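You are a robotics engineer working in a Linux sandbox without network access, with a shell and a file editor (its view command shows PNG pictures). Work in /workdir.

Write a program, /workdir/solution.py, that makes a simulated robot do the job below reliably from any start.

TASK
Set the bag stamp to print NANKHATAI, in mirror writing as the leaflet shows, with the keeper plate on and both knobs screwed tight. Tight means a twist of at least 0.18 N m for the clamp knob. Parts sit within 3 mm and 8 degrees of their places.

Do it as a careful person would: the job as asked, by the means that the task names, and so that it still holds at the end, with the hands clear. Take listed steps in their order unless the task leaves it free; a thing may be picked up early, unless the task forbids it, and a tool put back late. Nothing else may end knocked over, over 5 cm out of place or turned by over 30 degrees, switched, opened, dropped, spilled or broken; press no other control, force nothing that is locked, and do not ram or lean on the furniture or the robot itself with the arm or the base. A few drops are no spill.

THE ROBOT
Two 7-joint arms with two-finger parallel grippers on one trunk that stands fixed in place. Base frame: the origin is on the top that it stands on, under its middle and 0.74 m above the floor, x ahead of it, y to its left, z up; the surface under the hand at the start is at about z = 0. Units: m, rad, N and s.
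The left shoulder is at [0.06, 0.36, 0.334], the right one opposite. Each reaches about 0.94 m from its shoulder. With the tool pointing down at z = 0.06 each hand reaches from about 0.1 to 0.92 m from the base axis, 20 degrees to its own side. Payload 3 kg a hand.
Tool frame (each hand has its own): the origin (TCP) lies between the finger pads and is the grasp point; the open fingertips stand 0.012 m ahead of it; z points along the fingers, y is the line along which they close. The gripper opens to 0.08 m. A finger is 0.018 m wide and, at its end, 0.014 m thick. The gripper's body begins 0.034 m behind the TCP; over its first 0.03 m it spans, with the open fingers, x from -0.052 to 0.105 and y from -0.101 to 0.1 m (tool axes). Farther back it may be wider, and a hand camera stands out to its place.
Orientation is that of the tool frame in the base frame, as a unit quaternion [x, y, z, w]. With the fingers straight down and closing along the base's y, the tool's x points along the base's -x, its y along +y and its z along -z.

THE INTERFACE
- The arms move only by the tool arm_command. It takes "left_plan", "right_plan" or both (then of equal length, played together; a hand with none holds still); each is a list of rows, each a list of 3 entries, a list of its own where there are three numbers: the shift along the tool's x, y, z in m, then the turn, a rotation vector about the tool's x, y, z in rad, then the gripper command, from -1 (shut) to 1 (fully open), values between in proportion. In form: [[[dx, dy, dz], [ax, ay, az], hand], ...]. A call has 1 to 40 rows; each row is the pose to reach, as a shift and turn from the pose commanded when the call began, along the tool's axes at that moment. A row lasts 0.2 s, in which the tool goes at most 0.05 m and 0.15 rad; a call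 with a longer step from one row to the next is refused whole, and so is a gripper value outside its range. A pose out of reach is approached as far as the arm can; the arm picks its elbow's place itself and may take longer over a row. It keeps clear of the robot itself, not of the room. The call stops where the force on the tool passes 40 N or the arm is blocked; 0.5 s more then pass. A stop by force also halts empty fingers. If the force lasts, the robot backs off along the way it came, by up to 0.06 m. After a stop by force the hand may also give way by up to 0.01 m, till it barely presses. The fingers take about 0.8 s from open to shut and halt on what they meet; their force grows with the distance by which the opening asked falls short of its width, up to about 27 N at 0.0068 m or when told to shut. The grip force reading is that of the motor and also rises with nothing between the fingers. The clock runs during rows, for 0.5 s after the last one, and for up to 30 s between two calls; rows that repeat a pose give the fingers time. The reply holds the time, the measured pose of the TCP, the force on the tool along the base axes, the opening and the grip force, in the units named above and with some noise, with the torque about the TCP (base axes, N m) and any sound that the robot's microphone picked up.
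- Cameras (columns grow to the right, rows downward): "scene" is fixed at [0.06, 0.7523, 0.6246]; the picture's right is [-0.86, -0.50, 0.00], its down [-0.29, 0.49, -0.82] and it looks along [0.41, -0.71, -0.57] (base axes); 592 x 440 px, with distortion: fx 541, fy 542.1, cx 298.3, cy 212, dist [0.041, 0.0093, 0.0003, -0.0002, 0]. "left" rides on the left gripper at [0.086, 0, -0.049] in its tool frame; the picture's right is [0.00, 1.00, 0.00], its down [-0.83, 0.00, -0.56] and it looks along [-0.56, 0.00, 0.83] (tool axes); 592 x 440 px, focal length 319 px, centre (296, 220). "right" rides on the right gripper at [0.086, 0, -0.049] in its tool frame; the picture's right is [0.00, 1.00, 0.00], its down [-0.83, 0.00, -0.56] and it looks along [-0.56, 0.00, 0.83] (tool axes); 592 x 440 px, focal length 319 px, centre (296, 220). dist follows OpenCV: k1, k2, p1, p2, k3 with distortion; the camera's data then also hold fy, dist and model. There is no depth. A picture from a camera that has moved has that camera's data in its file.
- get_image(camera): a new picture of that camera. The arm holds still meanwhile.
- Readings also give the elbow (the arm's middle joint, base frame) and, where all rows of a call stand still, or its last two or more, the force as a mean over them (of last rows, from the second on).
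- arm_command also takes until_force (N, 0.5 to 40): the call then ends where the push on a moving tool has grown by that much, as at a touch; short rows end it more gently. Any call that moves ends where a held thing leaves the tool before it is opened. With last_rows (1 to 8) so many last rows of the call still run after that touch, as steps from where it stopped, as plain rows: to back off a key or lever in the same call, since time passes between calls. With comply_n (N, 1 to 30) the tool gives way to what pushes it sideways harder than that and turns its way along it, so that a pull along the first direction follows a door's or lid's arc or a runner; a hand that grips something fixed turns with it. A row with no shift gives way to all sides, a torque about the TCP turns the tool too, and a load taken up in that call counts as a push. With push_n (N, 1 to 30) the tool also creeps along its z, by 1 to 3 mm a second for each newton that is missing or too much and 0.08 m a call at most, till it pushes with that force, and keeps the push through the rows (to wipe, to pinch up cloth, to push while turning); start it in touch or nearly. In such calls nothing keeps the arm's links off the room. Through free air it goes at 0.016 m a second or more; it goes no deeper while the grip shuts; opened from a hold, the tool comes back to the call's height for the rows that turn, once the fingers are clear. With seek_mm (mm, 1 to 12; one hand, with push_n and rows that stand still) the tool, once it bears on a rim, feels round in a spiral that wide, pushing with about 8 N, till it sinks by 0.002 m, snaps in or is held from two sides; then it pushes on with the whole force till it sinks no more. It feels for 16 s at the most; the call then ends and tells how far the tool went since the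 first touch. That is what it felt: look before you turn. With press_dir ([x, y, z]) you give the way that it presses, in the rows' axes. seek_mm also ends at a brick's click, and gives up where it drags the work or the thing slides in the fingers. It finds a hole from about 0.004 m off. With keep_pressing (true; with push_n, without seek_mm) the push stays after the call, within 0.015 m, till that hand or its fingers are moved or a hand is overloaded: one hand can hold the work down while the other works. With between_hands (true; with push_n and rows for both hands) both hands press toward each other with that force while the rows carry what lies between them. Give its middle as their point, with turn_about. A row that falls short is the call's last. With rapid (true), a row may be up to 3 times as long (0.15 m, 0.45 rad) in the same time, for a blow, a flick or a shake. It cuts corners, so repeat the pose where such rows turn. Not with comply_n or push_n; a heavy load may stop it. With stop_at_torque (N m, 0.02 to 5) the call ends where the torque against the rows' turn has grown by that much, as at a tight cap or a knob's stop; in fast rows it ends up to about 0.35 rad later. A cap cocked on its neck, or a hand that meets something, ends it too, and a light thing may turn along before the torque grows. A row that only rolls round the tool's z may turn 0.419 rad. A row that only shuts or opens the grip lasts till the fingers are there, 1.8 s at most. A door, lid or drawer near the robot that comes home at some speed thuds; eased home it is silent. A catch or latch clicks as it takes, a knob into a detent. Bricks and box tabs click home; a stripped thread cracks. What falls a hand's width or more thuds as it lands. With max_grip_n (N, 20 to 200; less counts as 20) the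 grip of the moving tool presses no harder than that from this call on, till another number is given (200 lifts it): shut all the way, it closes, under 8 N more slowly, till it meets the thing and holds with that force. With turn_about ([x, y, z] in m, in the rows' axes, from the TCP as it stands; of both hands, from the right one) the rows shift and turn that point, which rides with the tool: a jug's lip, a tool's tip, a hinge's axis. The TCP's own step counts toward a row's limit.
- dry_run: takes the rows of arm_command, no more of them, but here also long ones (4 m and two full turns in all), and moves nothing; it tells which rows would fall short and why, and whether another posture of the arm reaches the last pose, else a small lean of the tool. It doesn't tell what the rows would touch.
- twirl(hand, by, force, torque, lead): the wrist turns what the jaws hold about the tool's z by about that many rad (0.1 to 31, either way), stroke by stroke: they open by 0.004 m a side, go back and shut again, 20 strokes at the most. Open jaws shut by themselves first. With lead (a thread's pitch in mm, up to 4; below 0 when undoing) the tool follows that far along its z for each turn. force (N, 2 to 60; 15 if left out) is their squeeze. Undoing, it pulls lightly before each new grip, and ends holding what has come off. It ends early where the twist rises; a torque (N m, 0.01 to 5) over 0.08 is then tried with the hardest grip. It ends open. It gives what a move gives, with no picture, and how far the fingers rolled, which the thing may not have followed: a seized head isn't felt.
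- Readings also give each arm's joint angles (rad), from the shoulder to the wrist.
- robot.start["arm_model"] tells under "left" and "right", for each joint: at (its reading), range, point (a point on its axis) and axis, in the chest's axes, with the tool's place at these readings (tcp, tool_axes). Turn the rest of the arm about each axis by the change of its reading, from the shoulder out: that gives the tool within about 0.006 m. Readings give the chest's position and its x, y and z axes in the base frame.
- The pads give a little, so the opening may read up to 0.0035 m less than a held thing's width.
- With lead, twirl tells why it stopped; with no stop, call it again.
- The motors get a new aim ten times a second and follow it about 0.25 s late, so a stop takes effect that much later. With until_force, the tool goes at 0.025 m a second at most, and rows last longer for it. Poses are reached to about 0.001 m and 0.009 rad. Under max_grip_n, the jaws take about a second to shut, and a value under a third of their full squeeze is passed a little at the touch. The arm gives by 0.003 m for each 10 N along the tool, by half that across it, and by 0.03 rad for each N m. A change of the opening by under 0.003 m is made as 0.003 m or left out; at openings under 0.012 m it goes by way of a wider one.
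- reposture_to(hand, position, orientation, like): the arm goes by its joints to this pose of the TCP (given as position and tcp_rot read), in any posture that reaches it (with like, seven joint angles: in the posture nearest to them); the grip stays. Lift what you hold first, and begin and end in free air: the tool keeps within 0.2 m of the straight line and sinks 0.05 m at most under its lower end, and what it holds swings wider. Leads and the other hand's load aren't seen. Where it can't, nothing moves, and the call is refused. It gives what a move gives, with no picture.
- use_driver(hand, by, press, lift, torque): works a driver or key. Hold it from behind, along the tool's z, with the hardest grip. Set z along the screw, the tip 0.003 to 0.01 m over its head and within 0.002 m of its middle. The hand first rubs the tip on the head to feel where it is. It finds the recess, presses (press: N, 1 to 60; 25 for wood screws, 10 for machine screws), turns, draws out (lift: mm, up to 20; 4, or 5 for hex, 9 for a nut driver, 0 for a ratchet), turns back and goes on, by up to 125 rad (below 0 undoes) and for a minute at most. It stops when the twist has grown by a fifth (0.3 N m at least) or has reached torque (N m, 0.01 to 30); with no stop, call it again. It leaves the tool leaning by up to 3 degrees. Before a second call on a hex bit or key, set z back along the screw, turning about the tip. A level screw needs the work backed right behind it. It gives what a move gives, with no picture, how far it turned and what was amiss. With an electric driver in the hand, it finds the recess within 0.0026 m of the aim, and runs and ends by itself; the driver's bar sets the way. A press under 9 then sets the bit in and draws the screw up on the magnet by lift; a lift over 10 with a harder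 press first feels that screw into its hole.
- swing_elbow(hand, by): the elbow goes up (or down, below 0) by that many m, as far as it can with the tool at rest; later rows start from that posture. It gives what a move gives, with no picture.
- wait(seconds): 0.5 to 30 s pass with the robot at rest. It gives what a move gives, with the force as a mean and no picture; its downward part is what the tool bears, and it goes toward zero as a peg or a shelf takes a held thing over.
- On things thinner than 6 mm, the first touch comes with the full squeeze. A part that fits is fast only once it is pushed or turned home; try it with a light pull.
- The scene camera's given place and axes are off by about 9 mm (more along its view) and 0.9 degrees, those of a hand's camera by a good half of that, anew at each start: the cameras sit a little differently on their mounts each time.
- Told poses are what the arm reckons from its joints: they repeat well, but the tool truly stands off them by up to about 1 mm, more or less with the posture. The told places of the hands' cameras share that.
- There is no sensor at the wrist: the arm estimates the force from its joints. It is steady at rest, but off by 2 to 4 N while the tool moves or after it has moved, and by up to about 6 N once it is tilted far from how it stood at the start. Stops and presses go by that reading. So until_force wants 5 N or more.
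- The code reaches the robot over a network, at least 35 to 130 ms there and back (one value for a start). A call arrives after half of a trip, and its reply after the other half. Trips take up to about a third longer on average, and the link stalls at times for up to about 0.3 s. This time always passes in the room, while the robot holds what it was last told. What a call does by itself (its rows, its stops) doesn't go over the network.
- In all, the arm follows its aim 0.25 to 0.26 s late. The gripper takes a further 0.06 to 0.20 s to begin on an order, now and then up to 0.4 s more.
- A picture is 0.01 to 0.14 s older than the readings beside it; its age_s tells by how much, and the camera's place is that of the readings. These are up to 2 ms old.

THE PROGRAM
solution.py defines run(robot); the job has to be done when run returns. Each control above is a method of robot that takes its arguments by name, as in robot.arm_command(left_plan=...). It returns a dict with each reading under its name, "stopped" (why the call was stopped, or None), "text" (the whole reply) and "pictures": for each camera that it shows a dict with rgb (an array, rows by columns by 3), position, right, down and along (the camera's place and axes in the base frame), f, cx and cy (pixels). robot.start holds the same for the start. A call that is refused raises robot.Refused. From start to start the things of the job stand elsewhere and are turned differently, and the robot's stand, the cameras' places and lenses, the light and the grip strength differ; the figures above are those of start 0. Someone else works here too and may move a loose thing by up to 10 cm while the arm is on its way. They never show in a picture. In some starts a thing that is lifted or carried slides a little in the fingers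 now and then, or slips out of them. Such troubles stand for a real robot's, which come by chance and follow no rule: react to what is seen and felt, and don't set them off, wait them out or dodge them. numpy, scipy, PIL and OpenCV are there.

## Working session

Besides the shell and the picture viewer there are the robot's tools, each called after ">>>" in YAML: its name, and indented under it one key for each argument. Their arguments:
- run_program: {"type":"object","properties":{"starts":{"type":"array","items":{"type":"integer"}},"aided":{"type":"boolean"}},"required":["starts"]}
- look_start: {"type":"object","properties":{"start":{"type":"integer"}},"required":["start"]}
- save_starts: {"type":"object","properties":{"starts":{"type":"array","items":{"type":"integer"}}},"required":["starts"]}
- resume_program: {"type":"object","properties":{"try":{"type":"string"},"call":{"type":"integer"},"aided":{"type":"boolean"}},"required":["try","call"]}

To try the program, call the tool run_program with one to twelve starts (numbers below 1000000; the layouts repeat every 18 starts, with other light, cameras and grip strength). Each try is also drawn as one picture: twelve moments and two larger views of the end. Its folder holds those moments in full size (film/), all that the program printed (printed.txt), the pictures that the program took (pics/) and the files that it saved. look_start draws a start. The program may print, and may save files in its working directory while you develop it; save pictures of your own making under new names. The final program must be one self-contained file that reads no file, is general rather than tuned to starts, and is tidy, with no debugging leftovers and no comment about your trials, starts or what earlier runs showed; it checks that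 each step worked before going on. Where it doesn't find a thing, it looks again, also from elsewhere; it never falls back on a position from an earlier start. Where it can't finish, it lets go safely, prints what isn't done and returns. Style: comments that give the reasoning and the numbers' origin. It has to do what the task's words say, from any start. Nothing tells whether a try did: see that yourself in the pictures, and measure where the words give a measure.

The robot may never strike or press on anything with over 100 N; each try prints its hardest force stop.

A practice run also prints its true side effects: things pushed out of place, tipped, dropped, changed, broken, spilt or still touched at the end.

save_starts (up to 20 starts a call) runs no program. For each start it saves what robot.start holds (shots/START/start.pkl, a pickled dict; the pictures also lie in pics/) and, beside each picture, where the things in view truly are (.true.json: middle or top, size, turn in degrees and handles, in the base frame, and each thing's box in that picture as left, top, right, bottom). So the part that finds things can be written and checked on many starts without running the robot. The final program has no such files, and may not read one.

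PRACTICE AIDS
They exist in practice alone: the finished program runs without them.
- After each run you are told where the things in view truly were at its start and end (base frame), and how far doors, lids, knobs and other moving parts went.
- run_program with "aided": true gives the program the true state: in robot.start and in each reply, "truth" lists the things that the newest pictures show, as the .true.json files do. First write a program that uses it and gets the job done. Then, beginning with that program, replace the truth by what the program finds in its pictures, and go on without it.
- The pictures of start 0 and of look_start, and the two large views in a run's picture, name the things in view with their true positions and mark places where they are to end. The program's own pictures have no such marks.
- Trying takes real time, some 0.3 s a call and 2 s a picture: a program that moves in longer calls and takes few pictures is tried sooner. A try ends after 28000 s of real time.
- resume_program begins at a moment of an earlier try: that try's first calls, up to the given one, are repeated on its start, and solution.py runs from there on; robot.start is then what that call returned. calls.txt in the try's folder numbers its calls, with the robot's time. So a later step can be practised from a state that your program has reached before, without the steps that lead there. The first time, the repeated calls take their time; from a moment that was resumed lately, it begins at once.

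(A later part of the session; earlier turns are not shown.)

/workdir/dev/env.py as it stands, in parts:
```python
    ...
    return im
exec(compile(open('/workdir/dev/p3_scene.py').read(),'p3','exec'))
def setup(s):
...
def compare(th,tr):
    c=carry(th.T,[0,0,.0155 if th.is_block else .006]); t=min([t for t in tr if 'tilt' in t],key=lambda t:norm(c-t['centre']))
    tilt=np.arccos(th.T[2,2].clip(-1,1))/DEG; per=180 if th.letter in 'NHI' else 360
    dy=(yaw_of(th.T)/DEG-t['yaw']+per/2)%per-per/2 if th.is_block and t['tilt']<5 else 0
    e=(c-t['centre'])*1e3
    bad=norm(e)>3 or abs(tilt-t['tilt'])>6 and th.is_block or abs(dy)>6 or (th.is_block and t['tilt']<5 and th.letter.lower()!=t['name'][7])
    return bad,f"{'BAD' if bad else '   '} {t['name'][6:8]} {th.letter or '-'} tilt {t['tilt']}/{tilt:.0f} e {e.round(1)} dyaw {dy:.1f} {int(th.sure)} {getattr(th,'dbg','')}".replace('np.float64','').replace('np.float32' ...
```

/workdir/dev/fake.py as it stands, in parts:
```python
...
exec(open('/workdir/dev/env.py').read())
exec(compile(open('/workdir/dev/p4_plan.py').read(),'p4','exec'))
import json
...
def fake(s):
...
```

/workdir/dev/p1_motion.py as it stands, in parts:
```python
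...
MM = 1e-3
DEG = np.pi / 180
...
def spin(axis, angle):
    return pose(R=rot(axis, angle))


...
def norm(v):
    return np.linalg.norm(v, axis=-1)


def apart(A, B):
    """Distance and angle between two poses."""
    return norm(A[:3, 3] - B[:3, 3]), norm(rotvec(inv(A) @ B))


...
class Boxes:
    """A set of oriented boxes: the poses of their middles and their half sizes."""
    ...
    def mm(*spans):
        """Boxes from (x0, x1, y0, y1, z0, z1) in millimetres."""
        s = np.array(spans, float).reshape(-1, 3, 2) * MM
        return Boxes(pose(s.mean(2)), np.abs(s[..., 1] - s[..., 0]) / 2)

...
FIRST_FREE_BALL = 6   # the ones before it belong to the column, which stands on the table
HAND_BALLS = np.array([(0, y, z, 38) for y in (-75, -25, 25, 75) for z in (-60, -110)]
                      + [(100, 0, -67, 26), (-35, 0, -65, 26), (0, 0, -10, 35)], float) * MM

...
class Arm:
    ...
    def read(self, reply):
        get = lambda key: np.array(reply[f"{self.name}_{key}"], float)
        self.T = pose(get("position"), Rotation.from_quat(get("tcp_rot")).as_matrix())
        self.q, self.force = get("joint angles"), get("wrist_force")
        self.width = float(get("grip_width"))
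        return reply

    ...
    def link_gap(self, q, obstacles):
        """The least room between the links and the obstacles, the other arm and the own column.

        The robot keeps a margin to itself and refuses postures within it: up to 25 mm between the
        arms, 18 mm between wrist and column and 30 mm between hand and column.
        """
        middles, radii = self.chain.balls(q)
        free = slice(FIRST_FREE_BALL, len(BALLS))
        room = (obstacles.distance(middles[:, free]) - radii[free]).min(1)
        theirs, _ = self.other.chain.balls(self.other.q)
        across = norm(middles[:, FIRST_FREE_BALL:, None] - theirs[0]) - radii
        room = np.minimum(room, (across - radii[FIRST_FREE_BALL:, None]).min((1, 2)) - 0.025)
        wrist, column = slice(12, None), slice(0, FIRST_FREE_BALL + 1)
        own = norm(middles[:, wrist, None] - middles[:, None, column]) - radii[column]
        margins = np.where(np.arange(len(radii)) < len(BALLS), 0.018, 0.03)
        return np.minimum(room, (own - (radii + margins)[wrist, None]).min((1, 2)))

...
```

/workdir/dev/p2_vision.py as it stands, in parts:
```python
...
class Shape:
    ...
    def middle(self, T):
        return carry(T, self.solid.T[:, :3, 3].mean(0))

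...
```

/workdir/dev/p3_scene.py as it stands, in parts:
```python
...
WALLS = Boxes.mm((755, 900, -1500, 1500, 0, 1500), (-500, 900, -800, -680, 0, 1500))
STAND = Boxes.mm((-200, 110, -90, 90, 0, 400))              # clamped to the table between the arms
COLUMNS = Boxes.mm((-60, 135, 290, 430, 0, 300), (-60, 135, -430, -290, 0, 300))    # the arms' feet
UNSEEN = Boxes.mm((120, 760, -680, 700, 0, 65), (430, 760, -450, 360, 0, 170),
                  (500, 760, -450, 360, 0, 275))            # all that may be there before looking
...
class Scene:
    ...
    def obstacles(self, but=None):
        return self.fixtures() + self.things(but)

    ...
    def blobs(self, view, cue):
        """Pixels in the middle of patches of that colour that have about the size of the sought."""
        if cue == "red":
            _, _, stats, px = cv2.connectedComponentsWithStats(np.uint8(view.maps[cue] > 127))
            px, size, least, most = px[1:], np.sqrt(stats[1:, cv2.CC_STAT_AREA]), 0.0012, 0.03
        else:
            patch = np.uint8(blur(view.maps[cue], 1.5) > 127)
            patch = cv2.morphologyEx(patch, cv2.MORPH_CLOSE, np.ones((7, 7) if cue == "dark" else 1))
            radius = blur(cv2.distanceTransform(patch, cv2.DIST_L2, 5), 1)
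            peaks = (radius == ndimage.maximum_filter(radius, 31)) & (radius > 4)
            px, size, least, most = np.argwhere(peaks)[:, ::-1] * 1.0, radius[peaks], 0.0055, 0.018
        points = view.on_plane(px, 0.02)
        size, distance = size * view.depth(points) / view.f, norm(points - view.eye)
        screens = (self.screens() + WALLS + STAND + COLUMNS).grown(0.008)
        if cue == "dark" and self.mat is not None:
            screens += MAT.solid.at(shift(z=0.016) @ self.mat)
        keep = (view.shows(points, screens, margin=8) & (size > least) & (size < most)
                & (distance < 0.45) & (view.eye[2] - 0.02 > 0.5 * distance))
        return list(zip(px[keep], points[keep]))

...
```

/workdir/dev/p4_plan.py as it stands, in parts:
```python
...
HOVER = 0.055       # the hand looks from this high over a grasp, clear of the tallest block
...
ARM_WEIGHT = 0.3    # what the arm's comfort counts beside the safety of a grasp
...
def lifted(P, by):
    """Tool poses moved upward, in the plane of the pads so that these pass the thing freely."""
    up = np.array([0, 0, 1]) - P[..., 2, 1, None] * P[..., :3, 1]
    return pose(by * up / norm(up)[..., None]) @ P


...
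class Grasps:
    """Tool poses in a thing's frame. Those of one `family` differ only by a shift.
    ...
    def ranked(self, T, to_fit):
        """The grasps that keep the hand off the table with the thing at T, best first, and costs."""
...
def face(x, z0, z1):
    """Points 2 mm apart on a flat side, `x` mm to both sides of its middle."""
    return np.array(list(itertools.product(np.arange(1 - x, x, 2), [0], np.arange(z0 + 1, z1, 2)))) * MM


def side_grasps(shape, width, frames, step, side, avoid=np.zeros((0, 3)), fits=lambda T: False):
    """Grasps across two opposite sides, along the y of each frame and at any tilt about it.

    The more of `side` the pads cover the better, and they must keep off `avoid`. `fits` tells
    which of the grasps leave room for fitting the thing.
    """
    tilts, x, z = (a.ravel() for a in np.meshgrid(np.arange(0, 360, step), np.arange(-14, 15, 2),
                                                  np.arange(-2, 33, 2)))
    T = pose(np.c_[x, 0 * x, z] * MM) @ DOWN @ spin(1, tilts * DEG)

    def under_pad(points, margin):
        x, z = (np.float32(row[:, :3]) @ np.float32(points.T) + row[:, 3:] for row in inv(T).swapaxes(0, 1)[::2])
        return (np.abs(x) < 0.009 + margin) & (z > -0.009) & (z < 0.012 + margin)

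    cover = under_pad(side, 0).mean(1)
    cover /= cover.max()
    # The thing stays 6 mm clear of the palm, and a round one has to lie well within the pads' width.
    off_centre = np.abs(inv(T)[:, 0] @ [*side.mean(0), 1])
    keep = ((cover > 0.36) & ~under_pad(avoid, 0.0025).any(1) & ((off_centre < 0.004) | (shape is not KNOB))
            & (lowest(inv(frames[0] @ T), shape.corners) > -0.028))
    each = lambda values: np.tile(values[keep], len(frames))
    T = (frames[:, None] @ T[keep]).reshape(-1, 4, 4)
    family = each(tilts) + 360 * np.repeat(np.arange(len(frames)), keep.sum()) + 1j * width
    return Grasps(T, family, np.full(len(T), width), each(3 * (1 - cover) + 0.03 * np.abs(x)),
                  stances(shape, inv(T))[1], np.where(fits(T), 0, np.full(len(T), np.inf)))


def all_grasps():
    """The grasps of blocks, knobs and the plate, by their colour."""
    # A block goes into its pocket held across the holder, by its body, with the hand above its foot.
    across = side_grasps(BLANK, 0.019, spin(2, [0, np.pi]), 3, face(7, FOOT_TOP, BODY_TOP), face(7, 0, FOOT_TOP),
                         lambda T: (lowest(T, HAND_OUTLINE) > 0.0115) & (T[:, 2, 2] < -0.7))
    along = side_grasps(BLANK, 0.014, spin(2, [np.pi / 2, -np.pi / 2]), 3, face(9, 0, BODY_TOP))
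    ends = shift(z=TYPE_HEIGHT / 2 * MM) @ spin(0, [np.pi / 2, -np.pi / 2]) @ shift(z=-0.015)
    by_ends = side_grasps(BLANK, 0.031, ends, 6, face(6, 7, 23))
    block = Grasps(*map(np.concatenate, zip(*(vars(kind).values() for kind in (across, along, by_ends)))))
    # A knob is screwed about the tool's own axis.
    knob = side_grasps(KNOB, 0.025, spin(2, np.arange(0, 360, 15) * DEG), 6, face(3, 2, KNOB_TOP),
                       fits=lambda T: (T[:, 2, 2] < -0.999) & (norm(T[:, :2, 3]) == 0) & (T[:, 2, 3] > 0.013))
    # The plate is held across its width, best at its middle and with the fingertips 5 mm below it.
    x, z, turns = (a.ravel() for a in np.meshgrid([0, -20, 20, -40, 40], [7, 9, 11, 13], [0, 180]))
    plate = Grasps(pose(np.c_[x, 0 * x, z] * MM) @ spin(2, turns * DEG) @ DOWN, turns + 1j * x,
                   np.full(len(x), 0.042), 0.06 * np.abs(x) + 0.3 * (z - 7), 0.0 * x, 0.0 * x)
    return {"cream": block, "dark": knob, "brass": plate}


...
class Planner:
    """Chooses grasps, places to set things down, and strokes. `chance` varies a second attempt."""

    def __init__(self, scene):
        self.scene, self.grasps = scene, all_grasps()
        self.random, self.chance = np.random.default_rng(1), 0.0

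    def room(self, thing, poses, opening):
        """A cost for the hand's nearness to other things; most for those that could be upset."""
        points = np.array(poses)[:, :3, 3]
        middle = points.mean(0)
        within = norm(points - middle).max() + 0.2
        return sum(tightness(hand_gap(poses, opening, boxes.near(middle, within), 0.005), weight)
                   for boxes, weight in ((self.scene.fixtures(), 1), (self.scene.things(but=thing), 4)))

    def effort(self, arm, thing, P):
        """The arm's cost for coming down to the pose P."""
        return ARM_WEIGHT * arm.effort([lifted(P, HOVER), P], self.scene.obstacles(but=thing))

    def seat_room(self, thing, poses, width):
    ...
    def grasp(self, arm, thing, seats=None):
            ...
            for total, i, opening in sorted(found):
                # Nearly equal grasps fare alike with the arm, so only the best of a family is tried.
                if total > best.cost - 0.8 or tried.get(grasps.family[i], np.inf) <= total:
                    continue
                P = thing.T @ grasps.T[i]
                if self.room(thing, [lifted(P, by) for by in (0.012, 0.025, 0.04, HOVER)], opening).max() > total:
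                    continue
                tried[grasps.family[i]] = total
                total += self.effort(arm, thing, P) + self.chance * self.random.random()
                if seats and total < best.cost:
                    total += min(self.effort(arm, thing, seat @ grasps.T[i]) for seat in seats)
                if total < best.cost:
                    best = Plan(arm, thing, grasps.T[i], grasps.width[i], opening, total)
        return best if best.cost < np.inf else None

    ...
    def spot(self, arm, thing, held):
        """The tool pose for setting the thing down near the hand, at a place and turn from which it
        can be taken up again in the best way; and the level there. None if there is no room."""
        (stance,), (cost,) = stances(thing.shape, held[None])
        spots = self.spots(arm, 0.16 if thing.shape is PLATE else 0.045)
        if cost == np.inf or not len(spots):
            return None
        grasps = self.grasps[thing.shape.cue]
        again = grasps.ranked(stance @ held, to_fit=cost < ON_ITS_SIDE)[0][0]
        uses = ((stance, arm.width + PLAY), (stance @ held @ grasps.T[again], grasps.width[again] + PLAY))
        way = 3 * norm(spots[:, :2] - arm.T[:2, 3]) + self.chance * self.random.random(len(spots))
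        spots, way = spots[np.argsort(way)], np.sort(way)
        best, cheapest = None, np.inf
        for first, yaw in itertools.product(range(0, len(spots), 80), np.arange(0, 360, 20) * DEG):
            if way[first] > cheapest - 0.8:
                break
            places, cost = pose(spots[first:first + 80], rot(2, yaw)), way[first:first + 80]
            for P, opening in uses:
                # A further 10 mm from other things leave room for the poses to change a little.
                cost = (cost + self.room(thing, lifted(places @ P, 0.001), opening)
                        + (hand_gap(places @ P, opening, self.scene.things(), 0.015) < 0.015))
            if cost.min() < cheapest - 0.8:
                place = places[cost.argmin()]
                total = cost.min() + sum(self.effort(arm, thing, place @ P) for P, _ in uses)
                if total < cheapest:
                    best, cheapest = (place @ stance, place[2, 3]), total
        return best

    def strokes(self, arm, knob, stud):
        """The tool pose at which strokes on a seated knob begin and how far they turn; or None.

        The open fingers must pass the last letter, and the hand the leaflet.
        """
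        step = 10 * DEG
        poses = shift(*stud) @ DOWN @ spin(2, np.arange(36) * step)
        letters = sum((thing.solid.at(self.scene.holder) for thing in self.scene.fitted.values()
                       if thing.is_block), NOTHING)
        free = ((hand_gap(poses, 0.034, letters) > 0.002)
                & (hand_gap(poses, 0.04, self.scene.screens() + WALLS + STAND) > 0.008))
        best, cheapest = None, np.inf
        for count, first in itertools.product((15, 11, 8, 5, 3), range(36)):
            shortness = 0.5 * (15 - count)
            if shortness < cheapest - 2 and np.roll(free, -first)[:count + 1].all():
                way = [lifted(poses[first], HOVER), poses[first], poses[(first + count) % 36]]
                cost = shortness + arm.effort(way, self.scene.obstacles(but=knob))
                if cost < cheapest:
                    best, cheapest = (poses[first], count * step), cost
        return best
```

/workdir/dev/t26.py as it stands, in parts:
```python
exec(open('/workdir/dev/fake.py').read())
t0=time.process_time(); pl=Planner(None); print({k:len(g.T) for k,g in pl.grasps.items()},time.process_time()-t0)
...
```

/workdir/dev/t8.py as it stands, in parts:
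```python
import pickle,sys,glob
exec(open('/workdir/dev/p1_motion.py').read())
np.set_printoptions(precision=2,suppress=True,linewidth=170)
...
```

```bash
cd /workdir && cut -c1-420 runs/008_start6/log.txt
```

```text
left 0 0 0 0 q [ 0.69  0.19 -0.79  2.6  -2.81 -0.43 -3.54] 
   [None, None, None, None, None, None, None, None, None, None, None, None, None, None, None, None, None] 
   left hand would fall short: row 7, 8, 9, 10, 11, 12, 13, 14, 15, 16, 17 (row 7: the arm would meet the robot's body; short by 0.01 m and 0.0 rad; no clear posture reaches the last pose from here)
left 0 0 0 15 q [ 0.74 -0.26 -0.84  2.95 -0.35  0.66  0.25] 
   [None, 51, 41, 31, 21, None, None, None, None, None, None, None, None, None, None, None, None] 
   left hand would fall short: row 9, 10, 11, 12, 13, 14, 15, 16, 17 (row 9: the arm would meet the robot's body; short by 0.01 m and 0.0 rad; no clear posture reaches the last pose from here)
left 0 0 0 30 q [ 0.73 -0.06 -0.74  2.78 -0.05  0.92  0.04] 
   [86, 76, 66, 56, 46, 36, 26, 16, 6, -4, None, None, None, None, None, None, None] 
   left hand would fall short: row 12, 13, 14, 15, 16, 17 (row 12: the arm would meet the robot's body; short by 0.012 m and 0.0 rad; no clear posture reaches the last pose from here)
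left 0 0 0 45 no start the left arm finds no way to [0.33 0.36 0.11]
left 0 0 30 20 q [ 0.61 -0.21 -0.74  2.92  0.    0.7   0.43] 
   [81, 71, 62, 52, 42, 32, 23, None, None, None, None, None, None, None, None, None, None] 
   left hand would fall short: row 10, 11, 12, 13, 14, 15, 16, 17 (row 10: the arm would meet the robot's body; short by 0.004 m and 0.0 rad; no clear posture reaches the last pose from here)
left 0 0 60 10 q [ 1.95  0.95 -1.68  2.95  1.34  1.16  0.08] 
   [62, 53, 45, 37, 27, 18, None, None, None, None, None, None, None, None, None, None, None] 
   left hand would fall short: row 9, 10, 11, 12, 13, 14, 15, 16, 17 (row 9: joint 4 at its end (1 is at the shoulder); short by 0.005 m and 0.0 rad; no clear posture reaches the last pose from here)
left 0 0 90 0 q [ 0.81  0.22 -0.93  2.61 -2.74 -0.44 -2.05] 
   [46, 36, 26, 16, 7, -3, -13, -22, -32, -41, -51, -60, -69, -78, None, None, None] 
   left hand would fall short: row 8, 9, 10, 11, 12, 13, 14, 15, 16, 17 (row 8: the arm would meet the robot's body; short by 0.012 m and 0.0 rad; no clear posture reaches the last pose from here)
left 0 180 0 0 q [ 0.83  0.22 -0.95  2.61 -2.72 -0.44 -0.5 ] 
   [84, 78, 72, 68, 59, 49, 39, 30, 20, 10, 1, -9, -18, -27, None, None, None] 
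   left hand would fall short: row 12, 13, 14, 15, 16, 17 (row 12: the arm would meet the robot's body; short by 0.004 m and 0.0 rad; no clear posture reaches the last pose from here)
left 0 180 0 15 q [ 0.85 -0.3  -0.98  2.94 -0.43  0.68 -2.84] 
   [None, None, None, None, None, None, None, None, None, None, None, None, None, None, None, None, None] 
   left hand would fall short: row 7, 8, 9, 10, 11, 12, 13, 14, 15, 16, 17 (row 7: joint 4, 7 at its end (1 is at the shoulder); short by 0.009 m and 0.0 rad; no clear posture reaches the last pose from here)
left 0 180 0 30 q [ 0.61 -0.05 -0.61  2.77 -0.04  0.93 -3.11] 
   [125, 115, 105, 95, 85, 75, 65, 55, 45, None, None, None, None, None, None, None, None] 
   left hand would fall short: row 13, 14, 15, 16, 17 (row 13: joint 4, 7 at its end (1 is at the shoulder); short by 0.01 m and 0.017 rad; no clear posture reaches the last pose from here)
left 0 180 30 20 q [ 0.45 -0.18 -0.55  2.92  0.08  0.7  -2.76] 
   [104, 96, 88, 81, 73, 64, 54, None, None, None, None, None, None, None, None, None, None] 
   left hand would fall short: row 11, 12, 13, 14, 15, 16, 17 (row 11: joint 4, 7 at its end (1 is at the shoulder); short by 0.01 m and 0.0 rad; no clear posture reaches the last pose from here)
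left 0 180 60 10 q [ 1.95  1.02 -1.66  2.95  1.38  1.22 -3.07] 
   [60, 52, 44, 36, 27, 18, None, None, None, None, None, None, None, None, None, None, None] 
   left hand would fall short: row 9, 10, 11, 12, 13, 14, 15, 16, 17 (row 9: joint 4 at its end (1 is at the shoulder); short by 0.005 m and 0.0 rad; no clear posture reaches the last pose from here)
left 0 180 90 0 q [ 0.86  0.23 -0.99  2.61 -2.69 -0.44  1.03] 
   [46, 36, 26, 16, 7, -3, -13, -22, -32, -41, -51, -60, -69, -78, None, None, None] 
   left hand would fall short: row 7, 8, 9, 10, 11, 12, 13, 14, 15, 16, 17 (row 7: the arm would meet the robot's body; short by 0.006 m and 0.0 rad; no clear posture reaches the last pose from here)
left -35 0 0 0 q [ 1.29  0.19 -0.77  2.59 -2.83 -0.43 -3.5 ] 
   [None, None, None, None, None, None, None, None, None, None, None, None, None, None, None, None, None] 
   left hand would fall short: row 6, 7, 8, 9, 10, 11, 12, 13, 14, 15, 16, 17 (row 6: the arm would meet the robot's body; short by 0.004 m and 0.0 rad; no clear posture reaches the last pose from here)
left -35 0 0 15 q [ 1.18 -0.23 -0.65  2.95 -0.25  0.65  0.17] 
   [60, 51, 41, 31, None, None, None, None, None, None, None, None, None, None, None, None, None] 
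   left hand would fall short: row 9, 10, 11, 12, 13, 14, 15, 16, 17 (row 9: the arm would meet the robot's body; short by 0.013 m and 0.0 rad; no clear posture reaches the last pose from here)
left -35 0 0 30 q [ 1.26 -0.05 -0.66  2.78 -0.04  0.93  0.03] 
   [86, 76, 66, 56, 46, 36, 26, 16, 6, -4, None, None, None, None, None, None, None] 
   left hand would fall short: row 11, 12, 13, 14, 15, 16, 17 (row 11: the arm would meet the robot's body; short by 0.005 m and 0.0 rad; no clear posture reaches the last pose from here)
left -35 0 0 45 q [ 1.15  0.15 -0.52  2.6   0.07  1.2  -0.07] 
   [116, 106, 96, 86, 76, 66, 56, 46, 36, 26, 16, 6, -4, -14, -24, -34, None] 
   left hand would fall short: row 14, 15, 16, 17 (row 14: the arm would meet the robot's body; short by 0.008 m and 0.0 rad; no clear posture reaches the last pose from here)
left -35 180 0 0 q [ 1.44  0.22 -0.96  2.61 -2.71 -0.44 -0.52] 
   [83, 77, 72, 67, 57, 47, 38, 28, 18, 9, -1, -10, -20, -29, None, None, None] 
   left hand would fall short: row 12, 13, 14, 15, 16, 17 (row 12: the arm would meet the robot's body; short by 0.006 m and 0.0 rad; no clear posture reaches the last pose from here)
left -35 180 0 15 q [ 1.45 -0.3  -0.97  2.94 -0.42  0.69 -2.85] 
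   [None, None, None, None, None, None, None, None, None, None, None, None, None, None, None, None, None] 
   left hand would fall short: row 7, 8, 9, 10, 11, 12, 13, 14, 15, 16, 17 (row 7: joint 4, 7 at its end (1 is at the shoulder); short by 0.009 m and 0.0 rad; no clear posture reaches the last pose from here)
left -35 180 0 30 q [ 1.22 -0.05 -0.61  2.78 -0.04  0.93 -3.11] 
   [124, 114, 104, 94, 84, 74, 64, 54, 44, None, None, None, None, None, None, None, None] 
   left hand would fall short: row 13, 14, 15, 16, 17 (row 13: joint 4, 7 at its end (1 is at the shoulder); short by 0.01 m and 0.017 rad; no clear posture reaches the last pose from here)
right 0 0 0 0 q [ 0.69  1.25  0.99  1.07 -0.98  1.26  1.57] 
   [40, 30, 21, 11, 2, -8, -17, -26, -35, -44, -53, -61, -69, -76, -82, -87, -90] 
   right hand would fall short: row 7, 8, 9, 10, 11, 12, 13, 14, 15, 16, 17 (row 7: the arm would meet the robot's body; short by 0.011 m and 0.0 rad; no clear posture reaches the last pose from here)
right 0 0 0 15 q [ 0.91  1.15  0.5   0.91 -0.22  1.25  1.23] 
   [48, 42, 35, 29, 22, 16, 7, -3, -13, -23, -32, -42, -52, -61, -70, -79, -86] 
   right hand would fall short: row 9, 10, 11, 12, 13, 14, 15, 16, 17 (row 9: the arm would meet the robot's body; short by 0.01 m and 0.0 rad; no clear posture reaches the last pose from here)
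right 0 0 0 30 no start the right arm finds no way to [0.33 0.36 0.11]
right 0 0 0 45 no start the right arm finds no way to [0.33 0.36 0.11]
right 0 0 30 20 no start the right arm finds no way to [0.33 0.36 0.11]
right 0 0 60 10 q [ 0.97  1.34  0.76  0.59 -0.7   1.53  0.31] 
   [21, 19, 16, 12, 7, 0, -6, -13, -19, -25, -31, -37, -42, -48, -56, -63, -70] 
   right hand would fall short: row 10, 11, 12, 13, 14, 15, 16, 17 (row 10: the arm would meet the other arm; short by 0.01 m and 0.0 rad; no clear posture reaches the last pose from here)
right 0 0 90 0 q [ 0.7   1.24  0.96  1.07 -0.96  1.25 -0.02] 
   [42, 36, 30, 21, 12, 2, -8, -17, -27, -36, -46, -55, -64, -73, -83, -93, -103] 
   right hand would fall short: row 7, 8, 9, 10, 11, 12, 13, 14, 15, 16, 17 (row 7: the arm would meet the robot's body; short by 0.006 m and 0.0 rad; no clear posture reaches the last pose from here)
right 0 180 0 0 q [ 0.68  1.26  1.    1.07 -1.    1.27 -1.57] 
   [43, 37, 31, 25, 19, 13, 8, 2, -3, -8, -12, -16, -20, -24, -32, -41, -49] 
   right hand would fall short: row 12, 13, 14, 15, 16, 17 (row 12: the arm would meet the robot's body; short by 0.005 m and 0.0 rad; no clear posture reaches the last pose from here)
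right 0 180 0 15 q [ 0.92  1.15  0.47  0.9  -0.2   1.26 -1.92] 
   [47, 40, 34, 27, 21, 14, 8, 2, -4, -11, -18, -24, -30, -36, -41, -45, -49] 
   right hand would fall short: row 14, 15, 16, 17 (row 14: the arm would meet the other arm; short by 0.011 m and 0.0 rad; no clear posture reaches the last pose from here)
right 0 180 0 30 no start the right arm finds no way to [0.33 0.36 0.11]
right 0 180 30 20 no start the right arm finds no way to [0.33 0.36 0.11]
right 0 180 60 10 q [ 1.    1.34  0.69  0.55 -0.64  1.54 -2.86] 
   [20, 17, 14, 10, 5, 0, -7, -14, -20, -26, -32, -37, -43, -48, -56, -63, -70] 
   right hand would fall short: row 10, 11, 12, 13, 14, 15, 16, 17 (row 10: the arm would meet the other arm; short by 0.01 m and 0.0 rad; no clear posture reaches the last pose from here)
right 0 180 90 0 q [ 0.7   1.22  0.94  1.07 -0.93  1.24 -3.16] 
   [42, 36, 29, 21, 12, 2, -8, -17, -27, -36, -46, -55, -64, -73, -83, -93, -103] 
   right hand would fall short: row 8, 9, 10, 11, 12, 13, 14, 15, 16, 17 (row 8: the arm would meet the robot's body; short by 0.013 m and 0.0 rad; no clear posture reaches the last pose from here)
right -35 0 0 0 q [ 1.22  0.49 -0.02  2.01  0.01  0.64  1.8 ] 
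   [38, 29, 19, 10, 0, -9, -19, -28, -37, -46, -54, -62, -70, -77, -82, -87, None] 
   right hand would fall short: row 6, 7, 8, 9, 10, 11, 12, 13, 14, 15, 16, 17 (row 6: the arm would meet the robot's body; short by 0.004 m and 0.0 rad; no clear posture reaches the last pose from here)
right -35 0 0 15 q [1.12 0.48 0.05 2.03 0.41 0.61 1.44] 
   [45, 38, 31, 25, 18, 12, 6, -3, -13, -23, -32, -42, -52, -61, -70, -79, -86] 
   right hand would fall short: row 9, 10, 11, 12, 13, 14, 15, 16, 17 (row 9: the arm would meet the robot's body; short by 0.013 m and 0.0 rad; no clear posture reaches the last pose from here)
right -35 0 0 30 q [1.08 0.5  0.03 2.01 0.81 0.73 1.07] 
   [74, 65, 56, 47, 39, 30, 22, 14, 6, -2, -10, -19, -29, -39, -49, -59, -69] 
   right hand would fall short: row 11, 12, 13, 14, 15, 16, 17 (row 11: the arm would meet the robot's body; short by 0.005 m and 0.0 rad; no clear posture reaches the last pose from here)
right -35 0 0 45 q [0.92 0.55 0.12 1.97 1.03 0.88 0.85] 
   [121, 111, 101, 91, 81, 71, 61, 51, 41, 31, 21, 11, 1, -9, -19, -29, -39] 
   right hand would fall short: row 14, 15, 16, 17 (row 14: the arm would meet the robot's body; short by 0.008 m and 0.0 rad; no clear posture reaches the last pose from here)
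right -35 180 0 0 q [ 0.98  0.5   0.22  2.   -0.18  0.66 -1.21] 
   [64, 57, 51, 45, 39, 30, 22, 13, 5, -3, -10, -18, -25, -31, -37, -43, -51] 
   right hand would fall short: row 12, 13, 14, 15, 16, 17 (row 12: the arm would meet the robot's body; short by 0.007 m and 0.0 rad; no clear posture reaches the last pose from here)
right -35 180 0 15 q [ 0.93  0.5   0.23  2.04  0.27  0.6  -1.62] 
   [57, 50, 43, 37, 30, 24, 18, 13, 7, 2, -3, -7, -11, -15, -19, -23, -33] 
   right hand would fall short: row 13, 14, 15, 16, 17 (row 13: the arm would meet the robot's body; short by 0.004 m and 0.0 rad; no clear posture reaches the last pose from here)
right -35 180 0 30 q [ 0.84  0.52  0.28  2.02  0.65  0.66 -1.98] 
   [78, 70, 61, 52, 44, 36, 28, 20, 12, 5, -2, -9, -15, -22, -27, -32, -37] 
   right hand would fall short: row 15, 16, 17 (row 15: the arm would meet the other arm; short by 0.008 m and 0.0 rad; no clear posture reaches the last pose from here)
```

```bash
cd /workdir && python3 - <<'EOF'
s=open('dev/p1_motion.py').read()
s=s.replace('''HAND_BALLS = np.array([(0, y, z, 38) for y in (-75, -25, 25, 75) for z in (-60, -110)]
                      + [(100, 0, -67, 26), (-35, 0, -65, 26), (0, 0, -10, 35)], float) * MM''',
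'''HAND_BALLS = np.array([(0, y, z, 31) for y in (-75, -25, 25, 75) for z in (-60, -110)]
                      + [(100, 0, -67, 17), (-32, 0, -65, 22), (0, 0, 0, 15)], float) * MM''')
s=s.replace('''        The robot keeps a margin to itself and refuses postures within it: up to 25 mm between the
        arms, 18 mm between wrist and column and 30 mm between hand and column.''','''        The robot keeps a margin to itself and refuses postures within it: some 10 mm between these
        balls of the two arms, 18 mm between wrist and column and 30 mm between hand and column.''')
s=s.replace('''        across = norm(middles[:, FIRST_FREE_BALL:, None] - theirs[0]) - radii
        room = np.minimum(room, (across - radii[FIRST_FREE_BALL:, None]).min((1, 2)) - 0.025)''','''        across = (norm(middles[:, FIRST_FREE_BALL:, None] - theirs[0]) - radii
                  - np.where(np.arange(len(radii)) < 3, 0.03, 0.01))
        room = np.minimum(room, (across - radii[FIRST_FREE_BALL:, None]).min((1, 2)))''')
open('dev/p1_motion.py','w').write(s)
s=open('dev/p3_scene.py').read()
s=s.replace('''STAND = Boxes.mm((-200, 110, -90, 90, 0, 400))              # clamped to the table between the arms
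COLUMNS = Boxes.mm((-60, 135, 290, 430, 0, 300), (-60, 135, -430, -290, 0, 300))    # the arms' feet
''','''STAND = Boxes.mm((-200, 110, -90, 90, 0, 400),              # clamped to the table between the arms
                 (-60, 135, 290, 430, 0, 200), (-60, 135, -430, -290, 0, 200))      # and their feet
''').replace("WALLS + STAND + COLUMNS","WALLS + STAND")
open('dev/p3_scene.py','w').write(s)
s=open('dev/p4_plan.py').read()
s=s.replace('''    block = Grasps(*map(np.concatenate, zip(*(vars(kind).values() for kind in (across, along, by_ends)))))
''','''    by_foot = side_grasps(BLANK, 0.024, spin(2, [0, np.pi]), 3, face(7, 1, FOOT_TOP))
    kinds = (across, along, by_ends, by_foot)
    block = Grasps(*map(np.concatenate, zip(*(vars(kind).values() for kind in kinds))))
''')
s=s.replace("np.arange(-2, 33, 2)))","np.arange(-8, 33, 2)))")
s=s.replace('''    """Chooses grasps, places to set things down, and strokes. `chance` varies a second attempt."""

    def __init__(self, scene):
        self.scene, self.grasps = scene, all_grasps()
        self.random, self.chance = np.random.default_rng(1), 0.0
''','''    """Chooses grasps, places to set things down, and strokes.

    `failed` lists the arms and tool poses that have been tried in vain, so that a second attempt
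    goes about it differently.
    """

    def __init__(self, scene):
        self.scene, self.grasps, self.failed = scene, all_grasps(), []
''')
s=s.replace('''        return ARM_WEIGHT * arm.effort([lifted(P, HOVER), P], self.scene.obstacles(but=thing))
''','''        misses = [apart(P, Q) for tried, Q in self.failed if tried is arm]
        return (ARM_WEIGHT * arm.effort([lifted(P, HOVER), P], self.scene.obstacles(but=thing))
                + sum(3 * np.exp(-distance / 0.02 - angle / 0.3) for distance, angle in misses))
''')
s=s.replace(" + self.chance * self.random.random()\n","\n").replace(" + self.chance * self.random.random(len(spots))","")
open('dev/p4_plan.py','w').write(s)
EOF
export OMP_NUM_THREADS=1; time python3 dev/t26.py v 6 15 2>&1 | cut -c1-190
```

```text
{'cream': 78006, 'dark': 65376, 'brass': 40} 4.802927288999999
start 6 11 2
  block K  [0.27 0.39]   0 fit left c 2.3 w19/29 tilt -3 roll -0 at [ 0.  0. 26.] low 21.5 cpu 0.5
  block N  [0.23 0.41]   0 fit left c 2.7 w19/29 tilt -9 roll 0 at [ 0.  0. 26.] low 20.7 cpu 0.2
  block A  [0.33 0.39]   0 fit left c 2.1 w19/29 tilt -0 roll -0 at [ 0.  0. 24.] low 20.0 cpu 0.5
  block A  [0.33 0.21]   0 fit left c 2.0 w19/29 tilt 0 roll -0 at [ 0.  0. 24.] low 20.0 cpu 0.5
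  block    [0.19 0.22]  98 set left c 10.7 w14/24 tilt -7 roll 0 at [-0.  6.  8.] low 5.1 stance c 8.0 tilt -7 low 5.1 spot [0.36 0.28 0.03] cpu 1.4
  block    [0.19 0.37]  90 set None cpu 0.6
  block    [0.2  0.31]  90 set left c 11.6 w24/34 tilt -12 roll 0 at [-12.   0.   8.] low 5.4 stance c 8.0 tilt -12 low 5.4 spot [0.36 0.28 0.03] cpu 1.9
  block    [0.48 0.35]  90 set left c 4.1 w19/29 tilt -30 roll 0 at [-10.   0.  28.] low 2.1 stance c 0.0 tilt 60 low 6.0 spot [0.51 0.36 0.03] cpu 0.2
  block    [0.47 0.25]  90 set left c 4.6 w19/29 tilt -30 roll 0 at [-10.   0.  28.] low 2.1 stance c 0.0 tilt 60 low 6.0 spot [0.51 0.25 0.03] cpu 0.2
  knob     [ 0.26 -0.19]   0 fit right c 1.6 w25/35 tilt -0 roll 0 at [ 0.  0. 14.] low 10.0 cpu 0.2
  knob     [ 0.31 -0.31]   0 fit right c 1.6 w25/35 tilt -0 roll 0 at [ 0.  0. 14.] low 10.0 cpu 0.3
  plate    [ 0.35 -0.24]   0 fit right c 2.2 w42/52 tilt -0 roll 0 at [0. 0. 7.] low 15.0 cpu 0.1
  strokes [50, 150]
start 15 11 2
  block    [0.4  0.19]  60 set left c 2.2 w19/29 tilt -0 roll -0 at [-6.  0. 28.] low 12.5 stance c 0.0 tilt 60 low 6.0 spot [0.49 0.26 0.03] cpu 0.2
  block N  [0.42 0.28]   0 fit left c 1.9 w19/29 tilt 9 roll 0 at [ 0.  0. 26.] low 20.7 cpu 0.6
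  block A  [0.34 0.23]   0 fit left c 2.4 w19/29 tilt 3 roll 0 at [ 0.  0. 26.] low 21.5 cpu 0.9
  block A  [0.37 0.29]   0 fit left c 2.3 w19/29 tilt -0 roll -0 at [ 0.  0. 26.] low 22.0 cpu 0.7
  block    [0.2  0.37]  90 set left c 11.6 w24/34 tilt -12 roll -0 at [-12.   0.   8.] low 5.4 stance c 8.0 tilt -12 low 5.4 spot [0.35 0.39 0.03] cpu 1.1
  block    [0.2  0.29]  78 set None cpu 0.5
  block I  [0.33 0.27]   0 fit left c 2.1 w19/29 tilt 0 roll -0 at [ 0.  0. 24.] low 20.0 cpu 0.5
  block    [0.2  0.24]  90 set left c 12.9 w24/34 tilt -0 roll -0 at [-10.   0.  -2.] low 5.0 stance c 8.0 tilt -0 low 5.0 spot [0.38 0.12 0.02] cpu 2.0
  block    [0.31 0.45]  90 set left c 4.5 w19/29 tilt -30 roll -0 at [-10.   0.  28.] low 2.1 stance c 0.0 tilt 60 low 6.0 spot [0.44 0.52 0.03] cpu 0.8
  knob     [ 0.24 -0.25]   0 fit right c 1.9 w25/35 tilt 0 roll 0 at [ 0.  0. 14.] low 10.0 cpu 0.2
  knob     [ 0.4  -0.34]   0 fit right c 1.4 w25/35 tilt 0 roll -0 at [ 0.  0. 14.] low 2.0 cpu 0.0
  plate    [ 0.35 -0.18]   0 fit right c 1.9 w42/52 tilt -0 roll 0 at [0. 0. 7.] low 15.0 cpu 0.1
  strokes [150, 80]
real	0m21.737s
user	0m20.385s
sys	0m0.439s
```

```bash
cd /workdir && cat > dev/t28.py <<'EOF'
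exec(open('/workdir/dev/fake.py').read())
pl=Planner(None)
for s,xy in ((6,(.19,.37)),(15,(.2,.29))):
    sc,L,R=fake(s); pl.scene=sc; th=min(sc.loose,key=lambda t:norm(t.middle[:2]-xy)); print(s,th.T, [t.middle for t in sc.loose if norm(t.middle-th.middle)<.09])
    g=pl.grasps['cream']; idx,c=g.ranked(th.T,False); print(len(idx))
    for alone in (0,1):
        if alone: sc.loose=[th]
        rows=[]
        for w in set(g.width):
            i=idx[g.width[idx]==w]
            if not len(i): continue
            room=np.concatenate([pl.room(th,th.T@g.T[j],w+.006) for j in np.array_split(i,len(i)//300+1)]); i=i[room<np.inf]
            fam={}
            for j in i:
                P=th.T@g.T[j]; r=norm(P[:2,3]-[.06,.36])
                if r>fam.get(g.family[j],(0,))[0]: fam[g.family[j]]=(r,j)
            out=[]
            for r,j in fam.values():
                P=th.T@g.T[j]; e=[a.effort([lifted(P,HOVER),P],sc.obstacles(th)) for a in(L,R)]
                out.append((round(np.arcsin(P[2,0])/DEG),int(P[0,0]>0),round(r*1e3),*[round(x,1) if x<99 else '-' for x in e]))
            print(alone,w,str(sorted(out)).replace('np.float64',''))
EOF
export OMP_NUM_THREADS=1; python3 dev/t28.py | cut -c1-1500
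```

```text
6 [[-0.    0.16 -0.99  0.2 ]
 [-0.   -0.99 -0.16  0.37]
 [-1.    0.    0.    0.01]
 [ 0.    0.    0.    1.  ]] [array([0.27, 0.39, 0.02]), array([0.23, 0.41, 0.02]), array([0.19, 0.37, 0.01]), array([0.2 , 0.31, 0.01])]
2006
0 0.019 [(-15, 1, 119, '-', '-')]
0 0.024 [(-18, 1, 133, (6.1), '-'), (-15, 1, 139, (5.8), '-'), (-12, 1, 143, (5.7), '-'), (-9, 1, 143, '-', '-'), (-6, 1, 143, '-', '-'), (-3, 1, 141, '-', '-'), (0, 1, 143, '-', '-'), (3, 1, 143, '-', '-'), (6, 1, 141, '-', '-')]
0 0.031 []
1 0.019 [(-27, 1, 119, '-', '-'), (-24, 1, 119, '-', '-'), (-21, 1, 119, '-', '-'), (-18, 1, 119, '-', '-'), (-15, 1, 119, '-', '-'), (48, 0, 117, '-', '-')]
1 0.024 [(-30, 1, 135, '-', (6.5)), (-27, 1, 143, '-', (6.9)), (-24, 1, 143, (5.7), '-'), (-21, 1, 143, (5.6), '-'), (-18, 1, 143, (5.6), '-'), (-15, 1, 143, (5.5), '-'), (-12, 1, 143, (5.7), '-'), (-9, 1, 143, '-', '-'), (-6, 1, 143, '-', '-'), (-3, 1, 141, '-', '-'), (0, 1, 143, '-', '-'), (3, 1, 143, '-', '-'), (6, 1, 141, '-', '-'), (33, 0, 143, '-', '-'), (36, 0, 143, '-', '-'), (39, 0, 141, '-', '-'), (42, 0, 141, '-', '-'), (45, 0, 141, (5.1), '-'), (48, 0, 141, (4.2), '-'), (51, 0, 137, (3.9), '-')]
1 0.031 []
15 [[-0.13  0.8  -0.58  0.21]
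 [-0.16 -0.6  -0.79  0.3 ]
 [-0.98 -0.01  0.21  0.01]
 [ 0.    0.    0.    1.  ]] [array([0.27, 0.29, 0.02]), array([0.2 , 0.37, 0.01]), array([0.2 , 0.29, 0.01]), array([0.2 , 0.24, 0.01])]
2802
0 0.019 []
0 0.024 []
0 0.031 []
1 0.019 []
1 0.024 []
1 0.031 []
```

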